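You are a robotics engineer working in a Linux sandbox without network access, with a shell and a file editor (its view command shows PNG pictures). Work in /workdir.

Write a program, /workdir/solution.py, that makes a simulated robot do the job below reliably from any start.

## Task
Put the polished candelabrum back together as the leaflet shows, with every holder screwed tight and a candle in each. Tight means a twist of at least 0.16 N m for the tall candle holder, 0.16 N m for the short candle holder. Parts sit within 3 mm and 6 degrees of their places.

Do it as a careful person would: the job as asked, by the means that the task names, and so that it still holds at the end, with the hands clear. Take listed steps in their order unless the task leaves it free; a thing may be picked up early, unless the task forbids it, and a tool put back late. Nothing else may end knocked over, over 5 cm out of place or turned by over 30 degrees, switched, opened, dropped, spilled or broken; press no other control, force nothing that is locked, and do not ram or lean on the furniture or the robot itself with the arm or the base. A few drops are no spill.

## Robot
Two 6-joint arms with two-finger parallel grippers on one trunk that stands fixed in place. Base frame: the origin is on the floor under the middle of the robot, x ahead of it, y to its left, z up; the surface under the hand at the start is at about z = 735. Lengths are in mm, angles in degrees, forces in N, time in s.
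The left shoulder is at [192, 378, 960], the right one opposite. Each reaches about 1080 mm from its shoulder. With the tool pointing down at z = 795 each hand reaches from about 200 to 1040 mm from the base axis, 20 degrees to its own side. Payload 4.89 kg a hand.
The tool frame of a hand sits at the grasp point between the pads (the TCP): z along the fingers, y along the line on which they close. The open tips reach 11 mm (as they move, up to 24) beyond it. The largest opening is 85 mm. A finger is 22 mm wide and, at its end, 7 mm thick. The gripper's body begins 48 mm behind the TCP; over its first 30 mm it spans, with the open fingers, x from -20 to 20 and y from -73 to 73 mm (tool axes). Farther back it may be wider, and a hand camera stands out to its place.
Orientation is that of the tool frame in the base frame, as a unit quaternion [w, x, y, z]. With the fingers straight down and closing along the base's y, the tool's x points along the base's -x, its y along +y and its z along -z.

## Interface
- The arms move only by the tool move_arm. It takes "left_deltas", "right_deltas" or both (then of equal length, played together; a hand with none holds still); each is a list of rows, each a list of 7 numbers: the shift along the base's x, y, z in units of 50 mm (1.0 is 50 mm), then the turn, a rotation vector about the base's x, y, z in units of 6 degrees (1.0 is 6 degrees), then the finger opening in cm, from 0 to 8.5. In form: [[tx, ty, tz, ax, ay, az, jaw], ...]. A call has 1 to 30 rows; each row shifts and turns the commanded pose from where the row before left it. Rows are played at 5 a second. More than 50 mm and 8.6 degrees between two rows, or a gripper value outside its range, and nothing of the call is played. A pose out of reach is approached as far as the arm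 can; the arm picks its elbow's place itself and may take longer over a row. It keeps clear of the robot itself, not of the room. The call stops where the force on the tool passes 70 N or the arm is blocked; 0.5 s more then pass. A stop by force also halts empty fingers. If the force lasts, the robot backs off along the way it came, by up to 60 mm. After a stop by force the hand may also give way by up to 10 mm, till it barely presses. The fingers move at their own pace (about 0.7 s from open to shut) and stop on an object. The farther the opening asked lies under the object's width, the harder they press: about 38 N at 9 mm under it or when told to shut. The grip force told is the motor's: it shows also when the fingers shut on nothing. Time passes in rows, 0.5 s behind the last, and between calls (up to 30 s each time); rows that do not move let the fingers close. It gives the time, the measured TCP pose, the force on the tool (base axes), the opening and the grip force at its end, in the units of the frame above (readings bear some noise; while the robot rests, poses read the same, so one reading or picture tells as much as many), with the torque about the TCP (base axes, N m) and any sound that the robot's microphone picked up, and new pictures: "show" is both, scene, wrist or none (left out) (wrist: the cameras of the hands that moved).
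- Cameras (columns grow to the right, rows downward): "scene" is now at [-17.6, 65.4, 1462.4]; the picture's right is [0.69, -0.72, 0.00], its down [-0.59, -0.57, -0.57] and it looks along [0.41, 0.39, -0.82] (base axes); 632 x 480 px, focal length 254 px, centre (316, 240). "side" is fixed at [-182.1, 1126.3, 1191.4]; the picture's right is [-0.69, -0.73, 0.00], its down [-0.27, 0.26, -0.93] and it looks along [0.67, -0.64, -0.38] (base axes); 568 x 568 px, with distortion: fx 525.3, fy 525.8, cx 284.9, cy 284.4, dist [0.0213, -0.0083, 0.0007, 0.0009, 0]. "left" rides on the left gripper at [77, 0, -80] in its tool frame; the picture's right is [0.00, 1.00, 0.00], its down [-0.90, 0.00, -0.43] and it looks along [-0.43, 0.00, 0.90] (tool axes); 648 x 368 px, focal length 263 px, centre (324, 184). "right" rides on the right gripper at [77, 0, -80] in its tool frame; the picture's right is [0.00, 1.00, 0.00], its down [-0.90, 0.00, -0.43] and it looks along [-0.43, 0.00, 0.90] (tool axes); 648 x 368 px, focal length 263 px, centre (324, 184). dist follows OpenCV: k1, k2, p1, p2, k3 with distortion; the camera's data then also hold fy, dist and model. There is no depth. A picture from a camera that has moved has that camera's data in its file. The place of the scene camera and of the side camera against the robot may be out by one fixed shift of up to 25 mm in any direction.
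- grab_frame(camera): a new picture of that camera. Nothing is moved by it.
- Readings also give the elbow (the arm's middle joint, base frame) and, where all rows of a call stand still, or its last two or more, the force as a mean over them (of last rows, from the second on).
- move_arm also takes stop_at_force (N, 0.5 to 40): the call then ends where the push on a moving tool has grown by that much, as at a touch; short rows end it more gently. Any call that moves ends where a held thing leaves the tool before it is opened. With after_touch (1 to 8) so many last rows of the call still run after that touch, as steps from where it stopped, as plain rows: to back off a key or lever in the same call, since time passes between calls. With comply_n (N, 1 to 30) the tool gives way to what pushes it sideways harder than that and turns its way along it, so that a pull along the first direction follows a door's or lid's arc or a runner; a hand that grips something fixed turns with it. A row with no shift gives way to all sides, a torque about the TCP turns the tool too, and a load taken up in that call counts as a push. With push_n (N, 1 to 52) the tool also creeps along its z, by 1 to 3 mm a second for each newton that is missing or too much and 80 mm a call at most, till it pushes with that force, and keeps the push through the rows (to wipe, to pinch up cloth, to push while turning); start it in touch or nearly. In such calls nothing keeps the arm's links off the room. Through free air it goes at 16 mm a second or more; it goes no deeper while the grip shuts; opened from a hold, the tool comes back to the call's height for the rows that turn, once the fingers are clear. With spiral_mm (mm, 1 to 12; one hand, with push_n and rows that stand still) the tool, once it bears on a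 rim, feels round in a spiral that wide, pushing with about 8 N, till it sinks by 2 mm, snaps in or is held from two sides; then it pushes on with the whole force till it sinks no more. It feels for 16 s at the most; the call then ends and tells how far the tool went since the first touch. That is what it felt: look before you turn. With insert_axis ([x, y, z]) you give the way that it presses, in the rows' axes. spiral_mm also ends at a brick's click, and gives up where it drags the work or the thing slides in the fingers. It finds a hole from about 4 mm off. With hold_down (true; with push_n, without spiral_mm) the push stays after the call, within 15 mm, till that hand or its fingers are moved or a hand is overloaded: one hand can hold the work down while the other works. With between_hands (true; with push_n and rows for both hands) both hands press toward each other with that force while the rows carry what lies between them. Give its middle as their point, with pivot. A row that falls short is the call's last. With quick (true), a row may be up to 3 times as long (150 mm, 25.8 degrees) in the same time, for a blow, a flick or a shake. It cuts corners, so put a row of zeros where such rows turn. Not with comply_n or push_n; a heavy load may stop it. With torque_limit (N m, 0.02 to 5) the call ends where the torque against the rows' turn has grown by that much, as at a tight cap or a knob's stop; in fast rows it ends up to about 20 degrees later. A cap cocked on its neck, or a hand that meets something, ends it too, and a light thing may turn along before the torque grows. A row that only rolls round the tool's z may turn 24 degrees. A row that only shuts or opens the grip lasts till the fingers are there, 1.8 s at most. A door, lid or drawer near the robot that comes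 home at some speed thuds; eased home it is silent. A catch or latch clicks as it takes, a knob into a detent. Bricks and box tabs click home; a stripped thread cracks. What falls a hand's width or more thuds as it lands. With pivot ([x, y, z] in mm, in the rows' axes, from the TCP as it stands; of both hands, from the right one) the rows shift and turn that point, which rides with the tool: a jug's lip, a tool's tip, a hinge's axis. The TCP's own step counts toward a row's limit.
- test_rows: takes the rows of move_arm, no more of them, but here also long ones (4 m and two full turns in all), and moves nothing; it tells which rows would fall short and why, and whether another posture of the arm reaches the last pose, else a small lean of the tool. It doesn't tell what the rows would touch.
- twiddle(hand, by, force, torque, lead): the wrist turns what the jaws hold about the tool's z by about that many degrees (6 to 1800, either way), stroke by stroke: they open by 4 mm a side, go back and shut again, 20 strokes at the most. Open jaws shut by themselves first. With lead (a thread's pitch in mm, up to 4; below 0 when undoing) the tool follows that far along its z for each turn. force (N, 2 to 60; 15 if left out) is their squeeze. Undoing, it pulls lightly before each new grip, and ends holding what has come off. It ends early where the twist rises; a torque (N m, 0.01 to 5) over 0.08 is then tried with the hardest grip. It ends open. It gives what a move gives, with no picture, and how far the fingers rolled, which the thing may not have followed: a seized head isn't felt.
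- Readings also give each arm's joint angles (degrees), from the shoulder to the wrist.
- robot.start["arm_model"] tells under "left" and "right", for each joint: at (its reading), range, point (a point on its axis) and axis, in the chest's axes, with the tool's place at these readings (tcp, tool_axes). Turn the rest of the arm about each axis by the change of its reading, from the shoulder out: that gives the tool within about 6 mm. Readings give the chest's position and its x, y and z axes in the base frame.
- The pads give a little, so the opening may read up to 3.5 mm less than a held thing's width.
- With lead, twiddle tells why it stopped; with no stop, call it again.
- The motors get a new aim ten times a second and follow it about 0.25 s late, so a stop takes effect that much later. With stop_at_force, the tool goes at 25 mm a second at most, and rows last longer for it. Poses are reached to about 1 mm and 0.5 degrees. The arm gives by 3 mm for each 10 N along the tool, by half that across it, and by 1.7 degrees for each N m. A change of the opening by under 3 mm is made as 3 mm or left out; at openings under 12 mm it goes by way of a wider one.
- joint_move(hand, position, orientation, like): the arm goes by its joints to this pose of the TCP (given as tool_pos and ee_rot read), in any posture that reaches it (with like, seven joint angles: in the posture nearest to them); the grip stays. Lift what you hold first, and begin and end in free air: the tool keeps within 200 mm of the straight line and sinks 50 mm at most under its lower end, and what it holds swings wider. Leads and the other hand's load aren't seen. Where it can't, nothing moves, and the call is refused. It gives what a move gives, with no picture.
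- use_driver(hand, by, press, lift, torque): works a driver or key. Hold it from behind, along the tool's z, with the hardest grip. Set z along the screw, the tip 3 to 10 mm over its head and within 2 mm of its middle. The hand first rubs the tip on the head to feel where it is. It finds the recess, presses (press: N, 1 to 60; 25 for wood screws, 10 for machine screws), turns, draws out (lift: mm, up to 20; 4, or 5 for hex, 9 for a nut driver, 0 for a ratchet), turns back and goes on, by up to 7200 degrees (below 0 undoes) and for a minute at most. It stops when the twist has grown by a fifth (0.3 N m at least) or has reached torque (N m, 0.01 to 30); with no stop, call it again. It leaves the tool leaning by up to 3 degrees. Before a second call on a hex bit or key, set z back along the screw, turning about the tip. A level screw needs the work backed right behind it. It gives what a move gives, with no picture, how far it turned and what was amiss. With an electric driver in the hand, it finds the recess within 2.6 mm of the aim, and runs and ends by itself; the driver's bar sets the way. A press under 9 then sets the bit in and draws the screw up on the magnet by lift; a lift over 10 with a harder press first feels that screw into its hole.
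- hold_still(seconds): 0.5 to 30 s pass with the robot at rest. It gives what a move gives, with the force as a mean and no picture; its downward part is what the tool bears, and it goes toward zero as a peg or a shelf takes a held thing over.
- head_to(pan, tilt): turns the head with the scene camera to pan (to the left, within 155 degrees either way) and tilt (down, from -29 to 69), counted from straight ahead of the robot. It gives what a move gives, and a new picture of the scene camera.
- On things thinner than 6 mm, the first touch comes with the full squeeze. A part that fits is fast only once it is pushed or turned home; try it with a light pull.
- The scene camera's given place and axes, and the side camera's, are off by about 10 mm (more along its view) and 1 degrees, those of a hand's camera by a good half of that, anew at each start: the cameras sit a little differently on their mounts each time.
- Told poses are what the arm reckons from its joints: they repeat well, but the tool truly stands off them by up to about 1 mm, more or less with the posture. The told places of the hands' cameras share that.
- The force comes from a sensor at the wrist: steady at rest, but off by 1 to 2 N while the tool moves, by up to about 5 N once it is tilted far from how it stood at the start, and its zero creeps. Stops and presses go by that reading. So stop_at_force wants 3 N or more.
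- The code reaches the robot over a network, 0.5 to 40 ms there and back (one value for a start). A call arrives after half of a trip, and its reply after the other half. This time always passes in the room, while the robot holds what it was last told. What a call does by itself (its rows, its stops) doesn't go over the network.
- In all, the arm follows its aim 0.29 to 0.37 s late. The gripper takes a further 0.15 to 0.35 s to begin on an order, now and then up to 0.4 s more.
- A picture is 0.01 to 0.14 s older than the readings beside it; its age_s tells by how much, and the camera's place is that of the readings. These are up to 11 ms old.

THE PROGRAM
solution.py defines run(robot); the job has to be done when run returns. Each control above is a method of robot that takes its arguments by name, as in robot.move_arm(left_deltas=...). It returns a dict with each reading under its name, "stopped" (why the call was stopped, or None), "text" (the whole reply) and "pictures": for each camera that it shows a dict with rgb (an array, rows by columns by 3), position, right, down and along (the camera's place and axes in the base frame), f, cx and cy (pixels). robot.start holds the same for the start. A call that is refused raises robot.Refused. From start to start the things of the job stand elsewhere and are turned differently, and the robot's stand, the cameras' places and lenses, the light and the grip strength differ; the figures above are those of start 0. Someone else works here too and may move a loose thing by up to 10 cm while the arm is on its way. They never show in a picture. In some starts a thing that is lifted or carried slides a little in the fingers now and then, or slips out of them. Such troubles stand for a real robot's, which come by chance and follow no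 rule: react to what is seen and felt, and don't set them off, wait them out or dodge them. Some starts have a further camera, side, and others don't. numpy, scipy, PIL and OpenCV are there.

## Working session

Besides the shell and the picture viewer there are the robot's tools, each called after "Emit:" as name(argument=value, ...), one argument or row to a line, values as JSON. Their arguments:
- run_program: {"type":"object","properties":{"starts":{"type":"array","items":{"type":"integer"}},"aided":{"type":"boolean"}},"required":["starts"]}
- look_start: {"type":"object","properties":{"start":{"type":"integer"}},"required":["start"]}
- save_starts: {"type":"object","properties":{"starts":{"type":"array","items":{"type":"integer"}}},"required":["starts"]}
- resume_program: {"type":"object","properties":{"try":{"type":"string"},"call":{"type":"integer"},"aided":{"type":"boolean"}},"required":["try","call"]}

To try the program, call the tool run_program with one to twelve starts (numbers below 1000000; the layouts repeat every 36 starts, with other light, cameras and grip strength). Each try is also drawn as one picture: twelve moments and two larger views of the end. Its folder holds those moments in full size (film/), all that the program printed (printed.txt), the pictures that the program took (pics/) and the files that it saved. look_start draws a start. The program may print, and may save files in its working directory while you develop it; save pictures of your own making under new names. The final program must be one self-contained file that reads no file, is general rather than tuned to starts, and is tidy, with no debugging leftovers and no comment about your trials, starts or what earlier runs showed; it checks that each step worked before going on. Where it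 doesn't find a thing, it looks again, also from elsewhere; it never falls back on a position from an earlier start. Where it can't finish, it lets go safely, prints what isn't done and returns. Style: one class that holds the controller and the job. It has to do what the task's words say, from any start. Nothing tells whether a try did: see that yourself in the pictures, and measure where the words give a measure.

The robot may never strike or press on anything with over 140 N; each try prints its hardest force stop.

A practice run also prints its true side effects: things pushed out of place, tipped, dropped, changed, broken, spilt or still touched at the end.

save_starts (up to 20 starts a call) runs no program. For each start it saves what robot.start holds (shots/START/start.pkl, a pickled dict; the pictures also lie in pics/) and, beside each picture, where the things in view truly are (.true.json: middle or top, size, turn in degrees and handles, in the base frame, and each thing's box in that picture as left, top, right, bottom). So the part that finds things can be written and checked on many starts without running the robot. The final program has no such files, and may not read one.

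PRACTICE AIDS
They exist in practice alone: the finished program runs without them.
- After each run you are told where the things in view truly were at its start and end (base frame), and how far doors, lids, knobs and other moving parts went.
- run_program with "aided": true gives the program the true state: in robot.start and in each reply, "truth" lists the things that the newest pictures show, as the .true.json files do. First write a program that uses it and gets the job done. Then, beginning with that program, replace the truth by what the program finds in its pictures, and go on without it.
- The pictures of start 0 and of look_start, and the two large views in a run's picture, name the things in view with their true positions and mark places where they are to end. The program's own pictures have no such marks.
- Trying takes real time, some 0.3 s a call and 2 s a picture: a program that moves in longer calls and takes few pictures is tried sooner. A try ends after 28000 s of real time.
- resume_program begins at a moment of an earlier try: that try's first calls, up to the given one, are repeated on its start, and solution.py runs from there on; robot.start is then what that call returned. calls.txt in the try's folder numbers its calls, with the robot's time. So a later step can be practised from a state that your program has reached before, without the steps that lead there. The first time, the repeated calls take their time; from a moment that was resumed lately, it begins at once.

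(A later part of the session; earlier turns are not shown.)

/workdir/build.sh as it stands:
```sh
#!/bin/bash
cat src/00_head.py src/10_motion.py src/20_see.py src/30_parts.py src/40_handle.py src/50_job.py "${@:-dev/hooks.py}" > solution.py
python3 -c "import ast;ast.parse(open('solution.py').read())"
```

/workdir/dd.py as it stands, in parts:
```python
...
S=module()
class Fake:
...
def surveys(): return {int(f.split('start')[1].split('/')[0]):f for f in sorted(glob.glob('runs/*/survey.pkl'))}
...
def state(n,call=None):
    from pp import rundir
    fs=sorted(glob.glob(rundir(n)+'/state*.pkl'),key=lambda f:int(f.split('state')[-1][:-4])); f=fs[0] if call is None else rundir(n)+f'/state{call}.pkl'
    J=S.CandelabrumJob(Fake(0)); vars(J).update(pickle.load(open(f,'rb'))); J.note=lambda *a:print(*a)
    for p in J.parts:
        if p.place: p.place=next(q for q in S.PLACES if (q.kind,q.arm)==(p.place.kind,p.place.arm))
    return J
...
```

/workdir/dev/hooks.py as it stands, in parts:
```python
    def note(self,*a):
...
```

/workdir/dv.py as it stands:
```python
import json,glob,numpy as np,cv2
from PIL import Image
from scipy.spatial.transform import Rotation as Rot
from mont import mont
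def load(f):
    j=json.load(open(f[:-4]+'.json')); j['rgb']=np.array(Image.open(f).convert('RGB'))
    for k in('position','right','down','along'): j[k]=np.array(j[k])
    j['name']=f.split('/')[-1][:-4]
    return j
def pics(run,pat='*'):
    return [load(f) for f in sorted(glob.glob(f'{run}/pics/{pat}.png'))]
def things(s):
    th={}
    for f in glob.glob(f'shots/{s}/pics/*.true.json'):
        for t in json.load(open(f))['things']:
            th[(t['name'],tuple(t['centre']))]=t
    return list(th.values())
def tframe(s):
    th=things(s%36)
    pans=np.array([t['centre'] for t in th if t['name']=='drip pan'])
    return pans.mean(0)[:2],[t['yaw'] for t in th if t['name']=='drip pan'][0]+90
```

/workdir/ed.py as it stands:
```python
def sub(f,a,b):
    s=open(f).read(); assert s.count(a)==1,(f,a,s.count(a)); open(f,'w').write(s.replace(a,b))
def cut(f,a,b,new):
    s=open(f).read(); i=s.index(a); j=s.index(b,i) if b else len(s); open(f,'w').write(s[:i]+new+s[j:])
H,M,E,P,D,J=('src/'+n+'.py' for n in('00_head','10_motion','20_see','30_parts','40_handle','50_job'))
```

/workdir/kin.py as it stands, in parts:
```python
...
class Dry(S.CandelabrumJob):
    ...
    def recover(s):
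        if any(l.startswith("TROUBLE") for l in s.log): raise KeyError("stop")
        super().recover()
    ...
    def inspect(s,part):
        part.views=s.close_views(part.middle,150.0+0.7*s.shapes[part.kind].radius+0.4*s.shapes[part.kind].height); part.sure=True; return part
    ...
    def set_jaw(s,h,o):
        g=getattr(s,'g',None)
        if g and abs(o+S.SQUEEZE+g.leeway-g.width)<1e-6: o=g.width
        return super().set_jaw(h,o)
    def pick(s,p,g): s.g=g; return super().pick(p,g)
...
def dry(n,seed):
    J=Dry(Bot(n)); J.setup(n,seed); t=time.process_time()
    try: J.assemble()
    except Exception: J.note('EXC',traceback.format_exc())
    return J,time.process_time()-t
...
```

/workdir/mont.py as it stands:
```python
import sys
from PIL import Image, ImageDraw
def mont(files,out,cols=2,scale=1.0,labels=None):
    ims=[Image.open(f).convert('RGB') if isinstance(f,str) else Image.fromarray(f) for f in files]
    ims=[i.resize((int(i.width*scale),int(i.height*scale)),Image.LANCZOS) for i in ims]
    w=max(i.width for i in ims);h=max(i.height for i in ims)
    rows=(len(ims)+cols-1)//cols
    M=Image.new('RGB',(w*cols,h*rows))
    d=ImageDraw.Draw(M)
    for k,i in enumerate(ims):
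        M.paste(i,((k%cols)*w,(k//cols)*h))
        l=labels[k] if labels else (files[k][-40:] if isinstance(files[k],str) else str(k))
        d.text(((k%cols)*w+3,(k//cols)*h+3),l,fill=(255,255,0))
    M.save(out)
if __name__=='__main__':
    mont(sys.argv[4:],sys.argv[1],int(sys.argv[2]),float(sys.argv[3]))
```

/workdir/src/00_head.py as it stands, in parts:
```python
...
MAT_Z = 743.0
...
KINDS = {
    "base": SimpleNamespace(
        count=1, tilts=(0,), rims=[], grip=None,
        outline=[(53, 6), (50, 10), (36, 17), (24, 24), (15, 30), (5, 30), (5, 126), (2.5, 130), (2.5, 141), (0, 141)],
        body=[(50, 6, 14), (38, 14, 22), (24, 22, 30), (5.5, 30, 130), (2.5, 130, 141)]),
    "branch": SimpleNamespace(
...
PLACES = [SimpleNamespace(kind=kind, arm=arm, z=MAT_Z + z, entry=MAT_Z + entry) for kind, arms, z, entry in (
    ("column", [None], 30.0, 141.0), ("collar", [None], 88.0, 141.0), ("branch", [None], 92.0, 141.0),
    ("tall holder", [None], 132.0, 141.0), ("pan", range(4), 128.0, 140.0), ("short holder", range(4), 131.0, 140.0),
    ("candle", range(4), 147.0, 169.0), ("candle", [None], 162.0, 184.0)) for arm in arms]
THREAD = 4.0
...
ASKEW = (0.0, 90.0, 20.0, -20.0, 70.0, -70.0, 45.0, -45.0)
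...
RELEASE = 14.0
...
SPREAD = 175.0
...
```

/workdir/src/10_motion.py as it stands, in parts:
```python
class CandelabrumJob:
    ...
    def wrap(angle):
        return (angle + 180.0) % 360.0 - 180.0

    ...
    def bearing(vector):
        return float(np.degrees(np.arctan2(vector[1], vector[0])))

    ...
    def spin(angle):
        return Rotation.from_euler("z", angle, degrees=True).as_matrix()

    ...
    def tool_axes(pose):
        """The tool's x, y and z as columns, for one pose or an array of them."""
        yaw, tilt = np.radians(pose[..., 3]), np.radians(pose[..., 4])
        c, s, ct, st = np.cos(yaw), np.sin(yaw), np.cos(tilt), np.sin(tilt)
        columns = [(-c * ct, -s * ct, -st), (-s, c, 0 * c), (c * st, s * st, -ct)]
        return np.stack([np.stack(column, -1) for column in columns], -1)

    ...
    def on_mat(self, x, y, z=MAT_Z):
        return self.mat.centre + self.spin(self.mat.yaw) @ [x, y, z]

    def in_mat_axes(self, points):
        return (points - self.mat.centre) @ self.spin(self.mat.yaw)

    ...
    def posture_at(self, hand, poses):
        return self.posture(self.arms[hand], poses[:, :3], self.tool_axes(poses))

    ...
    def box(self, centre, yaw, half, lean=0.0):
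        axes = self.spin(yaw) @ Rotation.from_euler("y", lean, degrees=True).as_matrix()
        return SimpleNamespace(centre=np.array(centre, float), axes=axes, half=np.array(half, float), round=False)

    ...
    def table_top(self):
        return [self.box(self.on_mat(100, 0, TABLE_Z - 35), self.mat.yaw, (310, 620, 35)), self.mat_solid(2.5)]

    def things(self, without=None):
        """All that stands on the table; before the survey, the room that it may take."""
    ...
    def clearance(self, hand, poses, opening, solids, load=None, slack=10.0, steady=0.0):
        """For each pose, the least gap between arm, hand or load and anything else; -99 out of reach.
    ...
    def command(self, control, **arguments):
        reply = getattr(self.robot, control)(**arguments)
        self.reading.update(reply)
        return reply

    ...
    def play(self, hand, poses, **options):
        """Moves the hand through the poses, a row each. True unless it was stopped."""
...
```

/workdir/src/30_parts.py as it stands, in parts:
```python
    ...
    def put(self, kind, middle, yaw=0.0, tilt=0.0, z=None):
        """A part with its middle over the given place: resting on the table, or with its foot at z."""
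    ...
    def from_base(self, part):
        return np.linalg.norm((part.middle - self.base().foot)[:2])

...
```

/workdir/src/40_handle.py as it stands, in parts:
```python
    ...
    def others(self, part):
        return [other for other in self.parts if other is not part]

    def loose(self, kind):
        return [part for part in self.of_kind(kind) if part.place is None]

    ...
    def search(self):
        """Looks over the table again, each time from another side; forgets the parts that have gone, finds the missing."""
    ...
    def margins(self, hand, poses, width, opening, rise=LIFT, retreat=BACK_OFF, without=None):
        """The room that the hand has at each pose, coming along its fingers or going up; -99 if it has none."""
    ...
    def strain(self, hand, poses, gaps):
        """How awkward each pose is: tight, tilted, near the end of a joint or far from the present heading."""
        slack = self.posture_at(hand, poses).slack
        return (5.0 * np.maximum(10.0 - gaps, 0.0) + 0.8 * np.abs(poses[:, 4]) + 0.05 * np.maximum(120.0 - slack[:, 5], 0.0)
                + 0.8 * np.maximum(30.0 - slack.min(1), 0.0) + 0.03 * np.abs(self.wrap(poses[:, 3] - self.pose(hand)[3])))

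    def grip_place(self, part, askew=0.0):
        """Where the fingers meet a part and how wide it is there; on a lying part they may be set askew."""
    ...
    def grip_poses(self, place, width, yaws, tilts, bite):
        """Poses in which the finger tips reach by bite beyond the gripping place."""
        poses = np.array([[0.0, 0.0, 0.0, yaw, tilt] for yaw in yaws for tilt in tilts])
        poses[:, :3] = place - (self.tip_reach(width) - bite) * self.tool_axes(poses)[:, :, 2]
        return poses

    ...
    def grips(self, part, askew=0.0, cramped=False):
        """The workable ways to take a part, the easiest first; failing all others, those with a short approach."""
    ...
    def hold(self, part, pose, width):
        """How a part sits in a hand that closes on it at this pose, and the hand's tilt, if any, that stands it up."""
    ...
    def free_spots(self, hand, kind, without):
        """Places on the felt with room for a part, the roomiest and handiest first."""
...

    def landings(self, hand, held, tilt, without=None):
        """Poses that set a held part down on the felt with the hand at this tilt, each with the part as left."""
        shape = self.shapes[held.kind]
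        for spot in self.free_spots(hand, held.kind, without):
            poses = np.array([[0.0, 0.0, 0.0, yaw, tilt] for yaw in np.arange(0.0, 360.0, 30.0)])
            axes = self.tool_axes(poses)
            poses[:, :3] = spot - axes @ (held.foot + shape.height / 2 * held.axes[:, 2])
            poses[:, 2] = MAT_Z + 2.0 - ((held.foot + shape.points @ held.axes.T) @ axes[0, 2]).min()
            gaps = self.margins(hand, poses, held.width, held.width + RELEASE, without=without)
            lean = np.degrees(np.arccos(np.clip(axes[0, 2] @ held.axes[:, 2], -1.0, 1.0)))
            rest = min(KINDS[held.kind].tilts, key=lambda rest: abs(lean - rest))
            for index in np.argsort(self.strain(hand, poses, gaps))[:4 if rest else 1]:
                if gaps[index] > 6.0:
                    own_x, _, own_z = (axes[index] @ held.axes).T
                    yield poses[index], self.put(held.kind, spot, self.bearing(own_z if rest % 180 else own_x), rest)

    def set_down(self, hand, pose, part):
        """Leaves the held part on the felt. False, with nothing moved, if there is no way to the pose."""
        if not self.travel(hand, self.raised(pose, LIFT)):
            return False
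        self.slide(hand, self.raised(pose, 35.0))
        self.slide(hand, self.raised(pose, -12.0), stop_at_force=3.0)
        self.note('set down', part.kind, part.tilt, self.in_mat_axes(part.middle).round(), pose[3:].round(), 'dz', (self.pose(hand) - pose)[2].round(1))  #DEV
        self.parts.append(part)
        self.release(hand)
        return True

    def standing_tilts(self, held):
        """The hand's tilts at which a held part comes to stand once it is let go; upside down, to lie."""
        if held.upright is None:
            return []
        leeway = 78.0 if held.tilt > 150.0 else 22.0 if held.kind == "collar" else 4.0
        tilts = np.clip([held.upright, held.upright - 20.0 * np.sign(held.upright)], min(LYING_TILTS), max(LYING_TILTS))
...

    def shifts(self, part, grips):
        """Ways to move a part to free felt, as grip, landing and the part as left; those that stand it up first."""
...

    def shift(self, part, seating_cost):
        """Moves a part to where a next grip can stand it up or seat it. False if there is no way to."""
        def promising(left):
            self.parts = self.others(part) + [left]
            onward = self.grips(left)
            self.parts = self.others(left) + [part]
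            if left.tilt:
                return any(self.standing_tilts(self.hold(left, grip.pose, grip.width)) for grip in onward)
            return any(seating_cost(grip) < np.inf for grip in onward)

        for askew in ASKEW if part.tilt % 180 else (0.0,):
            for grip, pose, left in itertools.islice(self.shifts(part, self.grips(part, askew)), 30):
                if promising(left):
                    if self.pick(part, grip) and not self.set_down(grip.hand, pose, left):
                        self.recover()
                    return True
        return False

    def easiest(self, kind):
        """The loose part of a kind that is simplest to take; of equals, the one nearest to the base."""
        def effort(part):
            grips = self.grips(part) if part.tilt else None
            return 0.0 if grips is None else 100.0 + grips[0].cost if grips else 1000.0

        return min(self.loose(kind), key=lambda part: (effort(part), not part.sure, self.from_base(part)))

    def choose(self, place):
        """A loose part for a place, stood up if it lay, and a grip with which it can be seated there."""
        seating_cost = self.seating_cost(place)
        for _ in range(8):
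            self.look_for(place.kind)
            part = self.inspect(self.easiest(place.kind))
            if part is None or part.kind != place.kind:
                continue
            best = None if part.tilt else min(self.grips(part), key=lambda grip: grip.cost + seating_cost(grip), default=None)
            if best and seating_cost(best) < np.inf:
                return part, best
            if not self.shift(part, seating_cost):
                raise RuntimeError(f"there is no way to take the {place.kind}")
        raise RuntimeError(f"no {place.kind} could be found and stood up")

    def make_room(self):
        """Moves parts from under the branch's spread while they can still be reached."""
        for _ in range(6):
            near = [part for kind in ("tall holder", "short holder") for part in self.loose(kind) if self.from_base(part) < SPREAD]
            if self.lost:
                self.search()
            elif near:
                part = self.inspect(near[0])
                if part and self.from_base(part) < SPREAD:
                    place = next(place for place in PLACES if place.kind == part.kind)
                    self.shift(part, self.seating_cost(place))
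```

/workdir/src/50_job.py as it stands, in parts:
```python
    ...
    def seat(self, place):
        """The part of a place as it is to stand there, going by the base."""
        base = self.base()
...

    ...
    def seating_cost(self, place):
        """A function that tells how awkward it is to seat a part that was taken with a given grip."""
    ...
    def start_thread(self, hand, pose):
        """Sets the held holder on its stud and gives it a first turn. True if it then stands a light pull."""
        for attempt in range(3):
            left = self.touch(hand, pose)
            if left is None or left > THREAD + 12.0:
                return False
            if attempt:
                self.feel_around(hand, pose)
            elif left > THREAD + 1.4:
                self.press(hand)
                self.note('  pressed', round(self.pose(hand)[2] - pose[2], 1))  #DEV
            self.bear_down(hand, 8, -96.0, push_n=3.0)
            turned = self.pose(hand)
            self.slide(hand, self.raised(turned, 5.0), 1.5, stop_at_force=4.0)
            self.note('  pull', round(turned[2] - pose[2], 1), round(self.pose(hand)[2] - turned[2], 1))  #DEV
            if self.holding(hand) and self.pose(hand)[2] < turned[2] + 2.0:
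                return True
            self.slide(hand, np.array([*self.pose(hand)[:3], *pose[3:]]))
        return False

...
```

```bash
cd /workdir; for s in 748 749 736 754 722 725; do echo "== $s"; grep -h -B2 -A1 "TROUBLE\|HEARD\|\] search" runs/032_start$s/log.txt | grep -v "^    \|^--\|=====" | cut -c1-200; done; grep -h -B3 -A2 spiral runs/032_*/log.txt | cut -c1-150
```

```text
== 748
[1471 #475 p117] pick short holder right [49. 15.] bite 12.0 open 48.5 cost 25 w 29.9 29.1 [-0.   0.7 -0.4]
STOPPED #476 stopped in row 5 (right hand): the held thing left the tool; the commanded pose is now the measured one
[1472 #476 p117] TROUBLE the short holder slipped out or got caught
[1475 #478 p117] search 1 ['short holder']
[1505 #493 p124] stock missing [] base [-24   1 814] t0 8438 | candle [ 101 -160  793] t0 857 | candle [ 101 -280  793] t0 855 | candle [ 101 -101  793] t0 838 | candle [ 101 -340  793] t0 801 | candl
== 749
[245 #112 p39] inspect None short holder [ -1.  93. 758.]
[245 #112 p39] search 1 ['short holder']
[280 #128 p46] stock missing [] base [-26  -1 814] t0 8179 | candle [  99 -282  793] t0 1030 | candle [  99 -162  793] t0 977 | candle [  99 -341  793] t0 838 | candle [  99 -221  793] t0 814 | candle
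== 736
[187 #87 p32] exact collar [-147.    1.  753.] t 0 y 45 d [ 1.4 -0.9  0. ] g 0 0 m 0.0 err [ 0.3 -0.5  0. ] t0
[192 #90 p32] pick collar left [285.   0.] bite 8.5 open 52.3 cost 8 w 24.5 0.0 [ 0.5 -0.4 -0.1]
[196 #92 p32] TROUBLE the collar was not caught
[203 #96 p34] inspect None collar [-149.    1.  753.]
[203 #96 p34] search 1 ['collar']
[235 #112 p41] stock missing [] base [-25   1 814] t0 9358 | candle [ 100 -219  793] t0 981 | candle [ 101 -340  793] t0 973 | candle [  99 -100  793] t0 900 | candle [ 100 -280  793] t0 686 | candle 
== 754
[780 #324 p92] exact short holder [121. 122. 762.] t 0 y 0 d [-0.5  0.5  0. ] g 0 0 m 0.0 no truth
[785 #327 p92] pick short holder left [330.   0.] bite 8.5 open 48.5 cost 8 w 29.5 18.1 [-0.3 -0.   0.2]
HEARD #330 ['heard: thud']
STOPPED #330 stopped in row 7 (left hand): the held thing left the tool; the commanded pose is now the measured one
[790 #330 p92] TROUBLE the left hand was stopped on its way
[793 #332 p92] search 1 ['short holder']
[812 #346 p99] stock missing [] base [-24  -1 814] t0 9886 | candle [ 100 -222  793] t0 1114 | candle [ 100 -102  793] t0 1037 | candle [ 100 -342  793] t0 975 | candle [ 100 -282  793] t0 827 | candl
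== 722
[369 #169 p51] exact tall holder [   1. -359.  769.] t 0 y 45 d [ 0.3 -0.7  0. ] g 0 0 m 0.0 err [-0.1  0.6  0. ] t0
[374 #172 p51] pick tall holder right [-30.   0.] bite 12.0 open 48.5 cost 0 w 19.6 0.0 [ 0.3 -0.2  0.2]
[378 #174 p51] TROUBLE the tall holder was not caught
[385 #178 p53] inspect None tall holder [   0. -359.  769.]
[385 #178 p53] search 1 ['tall holder']
[411 #193 p60]   near short holder [203.  45. 750.] 0.04
== 725
[275 #128 p40] pick short holder left [294.   0.] bite 12.0 open 48.5 cost 3 w 29.6 31.8 [-0.1  0.6  0.4]
STOPPED #130 stopped in row 5 (left hand): the held thing left the tool; the commanded pose is now the measured one
[278 #130 p40] TROUBLE the short holder slipped out or got caught
[281 #132 p40] search 1 ['short holder']
[332 #150 p47] stock missing [] base [-26   0 814] t0 7767 | candle [  99 -161  793] t0 1058 | candle [  99 -101  793] t0 927 | candle [  99 -221  793] t0 647 | candle [  99 -281  793] t0 543 | candle
[508 #230 p65] pick tall holder right [330.   0.] bite 12.0 open 48.5 cost 0 w 30.0 29.7 [-0.4  0.2  0.3]
STOPPED #231 stopped in row 5 (right hand): the held thing left the tool; the commanded pose is now the measured one
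[509 #231 p65] TROUBLE the tall holder slipped out or got caught
[512 #233 p65] search 2 ['tall holder']
[556 #250 p72]   near candle [  99. -161.  793.] 0.21
[1444 #511 p142]   touch True left [ 5.3  0.  -1.4] [-1.8, -3.7, -1.7] 30.0
[1448 #513 p142]   pull 7.4 3.2
[1453 #515 p142]   touch True left [ 7.8 -0.5 -0.2] [-1.7, -1.0, 0.4] 30.0
[1460 #516 p142]   spiral [ 3.5 -0.5 -2.3]
[1464 #518 p142]   pull 3.2 0.0
[1528 #519 p142]   twiddle None 910.0 dz -2.3 44.4
--
[1121 #406 p108]   pressed 8.5
[1125 #408 p108]   pull 7.3 3.8
[1129 #410 p108]   touch True left [ 8.4 -0.   0.9] [-0.4, -0.7, 1.2] 30.4
[1135 #411 p108]   spiral [ 3.5  0.8 -0.5]
[1139 #413 p108]   pull 3.2 0.1
[1203 #414 p108]   twiddle None 900.0 dz -3.0 44.9
--
[1015 #369 p107]   pressed 7.1
[1020 #371 p107]   pull 7.1 3.9
[1024 #373 p107]   touch True left [ 5.2 -0.3 -0.2] [-2.7, 0.4, -1.4] 30.1
[1031 #374 p107]   spiral [ 3.6 -3.3  0.6]
[1034 #376 p107]   pull 3.3 0.1
[1100 #377 p107]   twiddle None 980.0 dz -2.7 44.5
--
[947 #345 p93]   touch True left [ 5.2 -0.6 -0.2] [-0.9, -3.2, -0.5] 29.6
[951 #347 p93]   pull 6.5 3.9
[955 #349 p93]   touch True left [7.1 0.4 0.6] [0.1, 0.1, -0.6] 29.6
[963 #350 p93]   spiral [ 3.1 -1.8  0.9]
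[967 #352 p93]   pull 2.8 0.1
[1030 #353 p93]   twiddle None 900.0 dz -2.1 44.3
```

```bash
cd /workdir; cat > t38.py <<'E'
from dd import *
J=state(730); place=[p for p in S.PLACES if p.kind=='short holder'][1]
sc=J.seating_cost(place); seat=J.seat(place); print('seat',seat.foot,J.in_mat_axes(seat.foot))
for h in S.HANDS: print(h,[sc(SimpleNamespace(hand=h,pose=np.zeros(5),bite=b)) for b in S.BITES])
for p in J.parts:
    if p.kind=='short holder': print(p.place and p.place.arm,J.in_mat_axes(p.middle),p.tilt)
for h in S.HANDS:
    gp,w=J.grip_place(seat); pose=J.grip_poses(gp,w,[seat.yaw+45],[0.],12.)[0]; held=J.hold(seat,pose,w)
    poses=np.array([[0,0,0,y,0] for y in np.arange(0,360,15.)]); poses[:,:3]=seat.foot-J.tool_axes(poses)@held.foot
    print(h,'gaps',J.margins(h,poses,w,w+14,19,22).round()); print(J.posture_at(h,poses).slack[:,5].round()); print(J.posture_at(h,poses).slack.min(1).round())
E
python3 t38.py
```

```text
seat [657.89  45.68 874.  ] [-117.61   -0.54  874.  ]
left [np.float64(10.325693622209528), np.float64(0.3256936222095268), np.float64(0.3256936222095268), np.float64(0.3256936222095268)]
right [np.float64(10.008060698548423), np.float64(0.008060698548423204), np.float64(0.008060698548423204), np.float64(0.008060698548423204)]
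None [-154.24  346.07  757.5 ] 89.97
None [-67.35 270.06 757.88] 87
0 [-25.02  92.87 893.  ] 0.0
None [   0.8  -359.2   757.88] 87
left gaps [  8.   8.   8.   8.   8.   8.   8.   8.   8.   8. -99. -99.   8.   8.   8.   8.   8.   8.   8.   8.   8.   8.   8.   8.]
[154. 139. 124. 109.  94.  79.  64.  49.  34.  19.   4.   1.  16.  31.  46.  61.  76.  91. 106. 121. 136. 151. 166. 169.]
[75. 75. 75. 75. 75. 75. 64. 49. 34. 19.  4.  1. 16. 31. 46. 61. 75. 75. 75. 75. 75. 75. 75. 75.]
right gaps [  8.   8.   8.   8.   8.   8.   8.   8.   8.   8.   8.   8.   8. -99. -99.   8.   8.   8.   8.   8.   8.   8.   8.   8.]
[147. 162. 173. 158. 143. 128. 113.  98.  83.  68.  53.  38.  23.   8.  -3.  12.  27.  42.  57.  72.  87. 102. 117. 132.]
[67. 67. 67. 67. 67. 67. 67. 67. 67. 67. 53. 38. 23.  8. -3. 12. 27. 42. 57. 67. 67. 67. 67. 67.]
```

```bash
cd /workdir; cat >> t38.py <<'E'
print()
part=[p for p in J.loose('short holder')][-1]
for p in J.loose('short holder'):
    G=J.grips(p); print(J.in_mat_axes(p.middle),p.yaw,len(G),sorted({(g.hand,round(g.pose[3]),g.pose[4],g.bite,round(g.cost)) for g in G if J.standing_tilts(J.hold(p,g.pose,g.width))},key=lambda t:t[-1])[:6])
import itertools
for grip,pose,left in itertools.islice(J.shifts(part,J.grips(part)),12):
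    print(grip.hand,grip.pose[3:],grip.bite,round(grip.cost),'->',pose[3:],J.in_mat_axes(left.middle).round(),left.tilt)
E
python3 t38.py | tail -16
```

```text
[-154.24  346.07  757.5 ] 118.40394375000001 82 [('left', 298, np.float64(30.0), 8.5, 36), ('left', 298, np.float64(38.0), 8.5, 42), ('left', 298, np.float64(45.0), 8.5, 48), ('left', 118, np.float64(-45.0), 8.5, 49), ('left', 298, np.float64(30.0), 6.0, 53), ('left', 298, np.float64(38.0), 6.0, 59)]
[-67.35 270.06 757.88] 125.22487500000001 74 [('left', 305, np.float64(30.0), 8.5, 35), ('left', 305, np.float64(38.0), 8.5, 41), ('left', 305, np.float64(45.0), 8.5, 47), ('left', 125, np.float64(-45.0), 8.5, 50), ('left', 305, np.float64(30.0), 6.0, 52), ('left', 125, np.float64(-53.0), 8.5, 57)]
[   0.8  -359.2   757.88] 29.999999999999996 124 [('left', 210, np.float64(30.0), 6.0, 99), ('right', 210, np.float64(30.0), 6.0, 113), ('left', 210, np.float64(30.0), 6.0, 124), ('right', 210, np.float64(30.0), 6.0, 138), ('left', 210, np.float64(30.0), 3.5, 142), ('right', 210, np.float64(30.0), 3.5, 156)]
left [210.  30.] 6.0 99 -> [ 90. -57.] [   1. -359.  762.] 0
left [210.  30.] 6.0 99 -> [ 90. -57.] [ -59. -359.  762.] 0
left [210.  30.] 6.0 99 -> [ 90. -57.] [ 91. 151. 762.] 0
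left [210.  30.] 6.0 99 -> [120. -57.] [ 31. 196. 762.] 0
left [210.  30.] 6.0 99 -> [180. -57.] [  31. -209.  762.] 0
left [210.  30.] 6.0 99 -> [180. -57.] [  31. -284.  762.] 0
left [210.  30.] 6.0 99 -> [  0. -57.] [-119. -359.  762.] 0
left [210.  30.] 6.0 99 -> [120. -57.] [ 91. 211. 762.] 0
right [210.  30.] 6.0 113 -> [ 90. -57.] [   1. -359.  762.] 0
right [210.  30.] 6.0 113 -> [ 60. -57.] [ -59. -359.  762.] 0
right [210.  30.] 6.0 113 -> [ 90. -57.] [  31. -299.  762.] 0
right [210.  30.] 6.0 113 -> [150. -57.] [  31. -209.  762.] 0
```

```bash
cd /workdir; cat > t38.py <<'E'
from dd import *
import itertools
J=state(730); place=[p for p in S.PLACES if p.kind=='short holder'][1]
old=J.loose('short holder')[-1]
for mid,yaw in ((J.on_mat(0,-360),29.),(J.on_mat(1,-359),28.),(J.on_mat(212,-59),54.)):
    part=J.put('short holder',mid,yaw,87); J.parts=J.others(old)+[part]; old=part
    G=J.grips(part); print(sorted({(g.hand,round(g.pose[3]),float(g.pose[4]),g.bite,round(g.cost)) for g in G if J.standing_tilts(J.hold(part,g.pose,g.width))},key=lambda t:t[-1])[:6])
    for grip,pose,left in itertools.islice(J.shifts(part,G),2):
        print(grip.hand,grip.pose[3:],grip.bite,round(grip.cost),'->',pose[3:],J.in_mat_axes(left.middle).round(),left.tilt)
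    J.pick=lambda p,g:print('PICK',g.hand,g.pose[3:],g.bite)
    J.shift(part,J.seating_cost(place))
print(J.mat.centre,J.mat.yaw,J.leaflet.centre)
E
python3 t38.py | tail -16
```

```text
[]
right [29.  0.] 12.0 0 -> [30.  0.] [   1. -359.  758.] 87
right [29.  0.] 12.0 0 -> [0. 0.] [   1. -359.  758.] 87
PICK right [29.  0.] 12.0
[]
right [28.  0.] 12.0 0 -> [30.  0.] [   1. -359.  758.] 87
right [28.  0.] 12.0 0 -> [0. 0.] [   1. -359.  758.] 87
PICK right [28.  0.] 12.0
[]
right [54.  0.] 12.0 1 -> [30.  0.] [   1. -359.  758.] 87
right [54.  0.] 12.0 1 -> [0. 0.] [   1. -359.  758.] 87
PICK right [54.  0.] 12.0
[741.07 -37.47   0.  ] -45.25 [1008.31 -300.73  872.03]
```

```bash
cd /workdir; cat > e5.py <<'E'
from ed import *
cut(D,'    def shift(self','    def easiest(','''    def onward_cost(self, part, left, seating_cost):
        """How awkward the next grip would be if the part were left so: one that stands it up, or one that seats it."""
        if np.linalg.norm(left.middle - part.middle) < 30.0 and left.axes[:, 2] @ part.axes[:, 2] > 0.98:
            return np.inf
        self.parts = self.others(part) + [left]
        grips = self.grips(left)
        self.parts = self.others(left) + [part]
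        if left.tilt:
            return min((grip.cost for grip in grips if self.standing_tilts(self.hold(left, grip.pose, grip.width))), default=np.inf)
        return min((grip.cost + seating_cost(grip) for grip in grips), default=np.inf)

    def shift(self, part, seating_cost):
        """Moves a part to where a next grip can stand it up or seat it. False if there is no way to."""
        for askew in ASKEW if part.tilt % 180 else (0.0,):
            plans = []
            for grip, pose, left in itertools.islice(self.shifts(part, self.grips(part, askew)), 32):
                cost = self.onward_cost(part, left, seating_cost)
                if cost < np.inf:
                    plans.append((cost + (200.0 if left.tilt else 0.0), grip, pose, left))
                if cost < 70.0:
                    break
            if plans:
                _, grip, pose, left = min(plans, key=lambda plan: plan[0])
                if self.pick(part, grip) and not self.set_down(grip.hand, pose, left):
                    self.recover()
                return True
        return False

''')
sub(D,'''            for index in np.argsort(self.strain(hand, poses, gaps))[:4 if rest else 1]:
''','''            easiest = np.argsort(self.strain(hand, poses, gaps))
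            for index in easiest[easiest % 2 == easiest[0] % 2][:6 if rest else 1]:
''')
sub(J,'''            elif left > THREAD + 1.4:
''','''            else:
''')
E
python3 e5.py && ./build.sh && python3 t38.py | grep -v "^right"; cat kin.py | head -60
```

```text
[]
PICK right [29.  0.] 12.0
[]
PICK right [28.  0.] 12.0
[]
PICK right [54.  0.] 12.0
[741.07 -37.47   0.  ] -45.25 [1008.31 -300.73  872.03]
"""kinematic dry run: kin.py layout[:seed] ..."""
from dd import *
from dv import things
from scipy.spatial.transform import Rotation as R
import traceback
class Refused(Exception): pass
class Bot:
    Refused=Refused
    def __init__(s,n):
        s.start=pickle.load(open(f'shots/{n%36}/start.pkl','rb')); s.st=dict(s.start); s.rows=0; s.n=0
    def move_arm(s,left_deltas=None,right_deltas=None,**k):
        h='left' if left_deltas else 'right'; rows=np.array(left_deltas or right_deltas); s.n+=1
        assert len(rows)<=30 and np.linalg.norm(rows[:,:3],axis=1).max()<=1.0 and (np.linalg.norm(rows[:,3:6],axis=1).max()*6<=8.6 or not rows[:,3:5].any()),rows
        w,x,y,z=s.st[h+'_ee_rot']; r=R.from_quat([x,y,z,w])
        for row in rows: r=R.from_rotvec(row[3:6]*6,degrees=True)*r
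        x,y,z,w=r.as_quat(); s.st[h+'_ee_rot']=[w,x,y,z]; s.st[h+'_tool_pos']=list(np.array(s.st[h+'_tool_pos'])+rows[:,:3].sum(0)*50)
        s.st[h+'_grip_width']=rows[-1,6]*10; s.rows+=len(rows); s.st['time_s']=s.rows/5; s.st['stopped']=None
        return dict(s.st)
class Dry(S.CandelabrumJob):
    def setup(s,n,seed):
        s.rng=np.random.default_rng(seed*100+n); s.T=things(n); s.tm=true_mat(s,s.T); s.tm.yaw=s.wrap(s.tm.yaw); s.log=[]; s.looks=s.nolook=s.noroute=0; s.seed=seed
    def note(s,*a): s.log.append(' '.join(map(str,a)))
    def dev_part(s,*a): pass
    def dev_stock(s): pass
    def dev_hover(s,*a): pass
    def recover(s):
        if any(l.startswith("TROUBLE") for l in s.log): raise KeyError("stop")
        super().recover()
    def picture(s,c): return SimpleNamespace(camera=c)
    def look(s,*a):
        v=super().look(*a); s.looks+=1; s.nolook+=v is None; return v
    def route(s,*a):
        v=super().route(*a); s.noroute+=v is None; return v
    def find_table(s): return s.tm
    def find_mat(s,*a): return s.tm
    def balance(s,v): pass
    def aim(s,v,m): return v
    def fit_mount(s,v): return np.zeros(6) if len(v)>=4 else None
    def find_leaflet(s,v): return s.box(s.on_mat(s.rng.uniform(330,376),s.rng.uniform(-90,100),872),s.mat.yaw+s.rng.uniform(-5,18),S.LEAFLET_HALF,S.LEAFLET_LEAN)
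    def take_stock(s,views):
        if s.parts: return
        s.parts=[s.put('base',s.on_mat(-25,0),s.mat.yaw)]
        for t in s.T:
            k=KN.get(t['name'])
            if not k: continue
            tilt=t['tilt'] if t['tilt']>10 and k not in('pan','candle','branch') else 0
            s.parts.append(s.put(k,np.array(t['centre']),t['yaw'] if k=='branch' else s.rng.uniform(0,360) if not 0<tilt<75 else s.mat.yaw+s.rng.uniform(-8,8)+(180 if s.in_mat_axes(np.array(t['centre']))[0]<0 else 0),tilt,z=S.MAT_Z+S.PEG_HEIGHT if k=='pan' else None))
        s.note_fixtures()
        for _ in range(200):
            p=s.put('short holder',s.on_mat(s.rng.uniform(60,170),s.rng.uniform(-40,120)),s.rng.uniform(0,360),87)
            h=p.foot+s.shapes[p.kind].hull@p.axes.T
            if s.distance(s.things(),np.column_stack([h,0*h[:,0]])).min()>8: break
        s.parts.append(p)
    def inspect(s,part):
        part.views=s.close_views(part.middle,150.0+0.7*s.shapes[part.kind].radius+0.4*s.shapes[part.kind].height); part.sure=True; return part
    def still_there(s,*a): return True
    def match_near(s,*a): return 1
    def align(s,part,*a): return part,.7
    def snap(s,*a): return np.zeros(3),.7
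    def sits(s,*a): return True
```

```bash
cd /workdir; cat > e6.py <<'E'
from ed import *
cut(D,'    def landings(','    def set_down(','''    def landings(self, hand, held, tilt, without=None):
        """Poses that set a held part down on the felt with the hand at this tilt, each with the part as left."""
        shape, upward = self.shapes[held.kind], self.tool_axes(np.array([0.0, 0.0, 0.0, 0.0, tilt]))[2]
        lean = np.degrees(np.arccos(np.clip(upward @ held.axes[:, 2], -1.0, 1.0)))
        rest = min(KINDS[held.kind].tilts, key=lambda rest: abs(lean - rest))
        for spot in self.free_spots(hand, held.kind, without):
            poses = np.array([[0.0, 0.0, 0.0, yaw, tilt] for yaw in np.arange(0.0, 360.0, 60.0 if rest else 30.0)])
            axes = self.tool_axes(poses)
            poses[:, :3] = spot - axes @ (held.foot + shape.height / 2 * held.axes[:, 2])
            poses[:, 2] = MAT_Z + 2.0 - ((held.foot + shape.points @ held.axes.T) @ upward).min()
            gaps = self.margins(hand, poses, held.width, held.width + RELEASE, without=without)
            for index in np.argsort(self.strain(hand, poses, gaps))[:None if rest else 1]:
                if gaps[index] > 6.0:
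                    own_x, _, own_z = (axes[index] @ held.axes).T
                    yield poses[index], self.put(held.kind, spot, self.bearing(own_z if rest % 180 else own_x), rest)

''')
E
python3 e6.py && ./build.sh; sed -n 60,200p kin.py; export OMP_NUM_THREADS=1; (timeout 560 python3 kin.py 10:1 10:2 2:1 5:1 23:1 29:1 34:1 > v/r1.txt 2>&1 & timeout 560 python3 kin.py 0:1 3:1 8:1 12:1 16:1 19:1 22:1 > v/r2.txt 2>&1; wait); cut -c1-200 v/r1.txt v/r2.txt
```

```text
    def sits(s,*a): return True
    def holding(s,h): return bool(s.held[h])
    def set_jaw(s,h,o):
        g=getattr(s,'g',None)
        if g and abs(o+S.SQUEEZE+g.leeway-g.width)<1e-6: o=g.width
        return super().set_jaw(h,o)
    def pick(s,p,g): s.g=g; return super().pick(p,g)
    def slide(s,h,pose,step=20.,**k):
        if k.get('stop_at_force')==3.0: pose=s.raised(pose,10.)
        return super().slide(h,pose,step)
    def lower(s,h,pose,place): return s.slide(h,pose)
    def start_thread(s,h,pose): return s.slide(h,pose+[0,0,0,-96,0])
    def screw(s,h): return True
def dry(n,seed):
    J=Dry(Bot(n)); J.setup(n,seed); t=time.process_time()
    try: J.assemble()
    except Exception: J.note('EXC',traceback.format_exc())
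    return J,time.process_time()-t
if __name__=='__main__':
    for a in sys.argv[1:]:
        n,seed=(list(map(int,a.split(':')))+[0])[:2]; J,t=dry(n,seed)
        picks=[l for l in J.log if l.startswith('pick')]; costs=[int(l.split('cost ')[1].split()[0]) for l in picks]
        print(a,'fitted',sum(bool(p.place) for p in J.parts),'cal',J.calibrated,'picks',len(picks),'maxcost',max(costs,default=0),'looks',J.looks,'none',J.nolook,'noroute',J.noroute,'t',round(J.reading['time_s']),'cpu',round(t),[l[:400] for l in J.log if l.startswith(('TROUBLE','EXC'))][:2],flush=True)
        open(f'v/kin{n}_{seed}.txt','w').write('\n'.join(J.log))
10:1 fitted 17 cal ['left', 'right'] picks 24 maxcost 114 looks 103 none 0 noroute 0 t 765 cpu 115 []
10:2 fitted 17 cal ['left', 'right'] picks 25 maxcost 129 looks 105 none 0 noroute 0 t 758 cpu 127 []
2:1 fitted 17 cal ['left', 'right'] picks 27 maxcost 124 looks 109 none 1 noroute 0 t 823 cpu 131 []
5:1 fitted 17 cal ['left', 'right'] picks 24 maxcost 35 looks 103 none 0 noroute 0 t 728 cpu 118 []
0:1 fitted 17 cal ['left', 'right'] picks 22 maxcost 66 looks 99 none 0 noroute 0 t 649 cpu 91 []
3:1 fitted 17 cal ['left', 'right'] picks 21 maxcost 66 looks 97 none 0 noroute 0 t 700 cpu 111 []
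8:1 fitted 17 cal ['left', 'right'] picks 23 maxcost 68 looks 101 none 0 noroute 0 t 643 cpu 103 []
12:1 fitted 3 cal ['left', 'right'] picks 3 maxcost 29 looks 33 none 0 noroute 0 t 190 cpu 13 ['TROUBLE there is no way to take the tall holder', 'EXC Traceback (most recent call last):\n  File "/work
16:1 fitted 17 cal ['left', 'right'] picks 23 maxcost 69 looks 101 none 0 noroute 0 t 700 cpu 121 []
19:1 fitted 17 cal ['left', 'right'] picks 21 maxcost 35 looks 97 none 0 noroute 0 t 651 cpu 114 []
```

```bash
cd /workdir; export OMP_NUM_THREADS=1; cat > t39.py <<'E'
from kin import *
n,seed=map(int,sys.argv[1].split(':')); kind=sys.argv[2]
J,t=dry(n,seed); p=J.loose(kind)[0]
print(J.in_mat_axes(p.middle),J.wrap(p.yaw-J.mat.yaw),p.tilt,'leaf',J.in_mat_axes(J.leaflet.centre),J.bearing(J.leaflet.axes[:,0])-J.mat.yaw)
for q in J.parts:
    if np.linalg.norm(q.middle-p.middle)<130 and q is not p: print(q.kind,J.in_mat_axes(q.middle))
for a in S.ASKEW: print(a,len(J.grips(p,a)))
L=J.leaflet; J.leaflet=J.box(L.centre+J.spin(J.mat.yaw)@[200,0,0],0,(1,1,1))
print('no leaflet',[len(J.grips(p,a)) for a in S.ASKEW])
E
python3 t39.py 12:1 "tall holder"; python3 - <<'E'
from dd import *
for n in sorted(surveys()):
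    V=pickle.load(open(surveys()[n],'rb'))
    if V.get('leaflet') is None or n<36 and n!=12: continue
    J=S.CandelabrumJob(Fake(n)); J.mat=V['mat']; L=V['leaflet']
    print(n%36,J.in_mat_axes(L.centre).round()[:2],round(J.wrap(J.bearing(L.axes[:,0])-J.mat.yaw)),end=' | ')
E
```

```text
[216.83  82.85 748.75] 39.41756877174339 81 leaf [335.36  70.39 872.  ] 13.369488759467096
short holder [168.14  82.37 755.07]
0.0 0
90.0 0
20.0 0
-20.0 0
70.0 0
-70.0 0
45.0 0
-45.0 0
no leaflet [6, 0, 0, 0, 0, 0, 0, 0]
12 [349.  98.] 17 | 19 [369.   4.] 2 | 20 [365. -68.] -2 | 21 [365. 101.] -2 | 23 [342. -17.] 5 | 24 [361.  87.] -2 | 25 [327.   9.] 0 | 26 [352. -88.] 4 | 27 [352. 110.] 7 | 28 [374. -76.] -10 | 29 [367. -37.] 5 | 30 [351. -86.] -4 | 32 [357. -93.] -8 | 0 [319.  67.] -2 | 2 [348.  91.] 0 | 5 [361. -12.] -1 | 7 [375. -90.] 9 | 10 [375.   4.] -4 | 16 [376. 115.] 6 | 23 [344. -18.] 4 | 28 [374. -76.] -11 | 29 [368. -36.] 6 | 31 [ 315. -111.] -4 | 34 [ 379. -105.] -6 | 35 [353. -98.] -9 | 
```

```bash
cd /workdir; python3 - <<'E'
import re,glob,collections
lifts=collections.Counter()
for f in sorted(glob.glob('runs/02[6-9]_*/log.txt')+glob.glob('runs/032_*/log.txt')):
    k=0; out=[]; kind=None
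    for l in open(f):
        m=re.search(r'\] pick (.*) (left|right) ',l)
        if m: k+=1; kind=m[1]; lifts[kind]+=1
        if 'left the tool' in l: out.append(f"{k}:{kind}:OUT{re.search(r'row (.d*)',l)[1]}")
        m=re.search(r'hover .* err \[(.*)\] t(\d+)',l)
        if m and abs(float(m[1].split()[2]))>3: out.append(f'{k}:{kind}:slid{m[1].split()[2]}')
        if 'not there any more' in l or ('] pick' in l and ' 0.0 [' in l): out.append(f'{k}:MOVED')
    if out: print(f[5:-8],k,out)
print(lifts)
E
```

```text
026_start1 20 ['0:MOVED', '6:pan:slid-5.3']
026_start7 23 ['6:MOVED']
027_start10 26 ['6:branch:OUT1', '7:branch:slid-5.', '11:pan:slid-5.8']
027_start12 4 ['4:branch:OUT7']
027_start4 29 ['9:pan:OUT8', '14:short holder:OUT5', '21:short holder:OUT5']
027_start6 18 ['15:short holder:OUT1']
027_start8 5 ['5:MOVED']
028_start12 26 ['14:short holder:slid-3.2', '20:short holder:slid14.5', '26:candle:slid5.2']
028_start13 24 ['14:short holder:slid11.9']
028_start16 18 ['6:MOVED', '12:short holder:slid-4.1', '15:short holder:OUT1']
028_start6 25 ['5:tall holder:OUT5']
028_start8 26 ['1:column:slid14.1']
029_start379 22 ['2:collar:slid4.']
029_start383 7 ['5:MOVED', '7:MOVED']
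029_start386 23 ['5:branch:OUT5']
029_start388 22 ['3:tall holder:OUT5']
029_start390 24 ['4:tall holder:OUT5', '8:pan:slid-3.7']
032_start720 22 ['13:short holder:slid8.8']
032_start722 27 ['6:MOVED']
032_start725 25 ['4:short holder:OUT5', '8:tall holder:OUT5', '9:tall holder:slid-3.2']
032_start736 24 ['2:MOVED', '12:short holder:slid-3.7']
032_start748 27 ['5:branch:slid7.6', '19:short holder:OUT5']
032_start754 26 ['13:short holder:OUT7']
032_start755 23 ['8:pan:slid-6.6']
Counter({'short holder': 438, 'candle': 195, 'pan': 181, 'tall holder': 126, 'collar': 61, 'branch': 54, 'column': 53})
```

```bash
cd /workdir; cat > e7.py <<'E'
from ed import *
sub(D,'''            if not self.shift(part, seating_cost):
                raise RuntimeError(f"there is no way to take the {place.kind}")
''','''            if not (self.shift(part, seating_cost) or self.clear_around(part)):
                raise RuntimeError(f"there is no way to take the {place.kind}")
''')
cut(D,'    def make_room(',None,'''    def move_aside(self, part):
        return self.shift(part, self.seating_cost(next(place for place in PLACES if place.kind == part.kind)))

    def clear_around(self, part):
        """Moves a loose neighbour away from a part that can't be gripped. False if there is none to move."""
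        def apart(other):
            return np.linalg.norm((other.middle - part.middle)[:2]) - self.shapes[other.kind].radius

        neighbours = [other for other in self.others(part) if not other.place and other.kind != "base" and apart(other) < 110.0]
        for other in sorted(neighbours, key=apart)[:3]:
            other = self.inspect(other)
            if other is None or self.move_aside(other):
                return True
        return False

    def make_room(self):
        """Moves parts from under the branch's spread while they can still be reached."""
        for _ in range(6):
            near = [part for kind in ("tall holder", "short holder") for part in self.loose(kind) if self.from_base(part) < SPREAD]
            if self.lost:
                self.search()
            elif near:
                part = self.inspect(near[0])
                if part and self.from_base(part) < SPREAD:
                    self.move_aside(part) or self.clear_around(part)
''')
sub(D,'''                if part and self.from_base(part) < SPREAD:
                    self.move_aside(part) or self.clear_around(part)
''','''                if part and self.from_base(part) < SPREAD and not self.move_aside(part):
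                    self.clear_around(part)
''')
E
python3 e7.py && ./build.sh; export OMP_NUM_THREADS=1; timeout 500 python3 kin.py 12:1 | cut -c1-300
cat > dev/drops.py <<'E'
Plain=CandelabrumJob
class CandelabrumJob(Plain):
    ODDS={'candle':.4,'pan':.3,'branch':.15,'column':.25,'collar':.25}
    def pick(s,part,grip):
        if not hasattr(s,'rng'): s.rng=np.random.default_rng(int(abs(s.mat.centre[0]*1000+s.mount['left'][0]*1e5))); s.drops=0
        s.drop=None
        ok=super().pick(part,grip)
        if ok and s.drops<5 and s.rng.random()<s.ODDS.get(part.kind,0): s.drop=s.rng.choice([0,3,7,8,10]); s.drops+=1
        return ok
    def route(s,hand,goal):
        poses=super().route(hand,goal)
        if s.held[hand] and getattr(s,'drop',None) is not None and poses is not None:
            k,s.drop=s.drop,None
            if k: s.play(hand,poses[:k])
            jaw=s.jaw[hand]; s.note('INJECT',s.held[hand].kind,k,s.in_mat_axes(s.pose(hand)[:3]).round())
            s.set_jaw(hand,s.held[hand].width+10); s.command('hold_still',seconds=1.0); s.set_jaw(hand,jaw)
            raise RuntimeError('injected drop')
        return poses
E
./build.sh dev/hooks.py dev/drops.py
```

```text
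12:1 fitted 3 cal ['left', 'right'] picks 4 maxcost 95 looks 37 none 0 noroute 0 t 229 cpu 23 ['TROUBLE there is no way to take the tall holder', 'EXC Traceback (most recent call last):\n  File "/workdir/kin.py", line 75, in dry\n    try: J.assemble()\n         ~~~~~~~~~~^^\n  File "/workdir/solutio
```

```bash
cd /workdir; export OMP_NUM_THREADS=1; ./build.sh; cat >> t39.py <<'E'
J.leaflet=L
for a in (0,-20,-45):
    place,w=J.grip_place(p,a); print('askew',a,'w',w)
    for bite in (12,6):
        P=J.grip_poses(place,w,p.yaw+a+np.array([0,180]),(0,15,-15,30,-30),bite)
        for h in S.HANDS: print(' ',bite,h,'table',J.clearance(h,P,w,J.table_top()).round(),'things',J.clearance(h,P,w+9,J.things(p)).round())
E
python3 t39.py 12:1 "tall holder"; cat v/kin12_1.txt | tail -22 | head -8 | cut -c1-160
```

```text
[216.83  82.85 748.75] 39.41756877174339 81 leaf [335.36  70.39 872.  ] 13.369488759467096
0.0 0
90.0 0
20.0 0
-20.0 0
70.0 0
-70.0 0
45.0 0
-45.0 0
no leaflet [6, 0, 6, 0, 20, 0, 16, 0]
askew 0 w 30.5
  12 left table [-99. -99. -99. -99. -99. -99. -99. -99. -99. -99.] things [-99. -99. -99. -99. -99. -99. -99. -99. -99. -99.]
  12 right table [-99. -99. -99.   1. -99. -99. -99. -99. -99. -99.] things [-99. -99. -99.  -7. -99. -99. -99. -99. -99. -99.]
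  6 left table [-99. -99. -99. -99. -99. -99. -99. -99. -99. -99.] things [-99. -99. -99. -99. -99. -99. -99. -99. -99. -99.]
  6 right table [-99. -99. -99.   6. -99. -99. -99. -99. -99. -99.] things [-99. -99. -99.  -3. -99. -99. -99. -99. -99. -99.]
askew -20 w 41.544816841425245
  12 left table [-99. -99. -99. -99. -99. -99. -99. -99. -99. -99.] things [-99. -99. -99. -99. -99. -99. -99. -99. -99. -99.]
  12 right table [-99. -99. -99. -99. -99. -99. -99. -99. -99. -99.] things [-99. -99. -99. -99. -99. -99. -99. -99. -99. -99.]
  6 left table [-99. -99. -99. -99. -99. -99. -99. -99. -99. -99.] things [-99. -99. -99. -99. -99. -99. -99. -99. -99. -99.]
  6 right table [-99. -99. -99. -99. -99. -99. -99. -99. -99. -99.] things [-99. -99. -99. -99. -99. -99. -99. -99. -99. -99.]
askew -45 w 54.18772824422906
  12 left table [-99. -99. -99. -99. -99. -99. -99. -99. -99. -99.] things [-99. -99. -99. -99. -99. -99. -99. -99. -99. -99.]
  12 right table [-99. -99. -99. -99. -99. -99. -99. -99. -99. -99.] things [-99. -99. -99. -99. -99. -99. -99. -99. -99. -99.]
  6 left table [-99. -99. -99. -99. -99. -99. -99. -99. -99. -99.] things [-99. -99. -99. -99. -99. -99. -99. -99. -99. -99.]
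  6 right table [-99. -99. -99. -99. -99. -99. -99. -99. -99. -99.] things [-99. -99. -99. -99. -99. -99. -99. -99. -99. -99.]
===== branch None
locate left [0. 0. 0.] 0.0 0.7
pick branch left [359.  30.] bite 12.0 open 46.0 cost 29 w 28.0 0.2 [ 0.  0. -0.]
===== tall holder None
pick short holder right [-30.  30.] bite 6.0 open 62.425260980919035 cost 95 w 44.425260980919035 0.1 [-0. -0. -0.]
set down short holder 87 [   1. -359.  758.] [60. 30.] dz -2.0
TROUBLE there is no way to take the tall holder
===== tall holder None
```

```bash
cd /workdir; ./build.sh dev/hooks.py dev/drops.py
```

```text
(no output)
```

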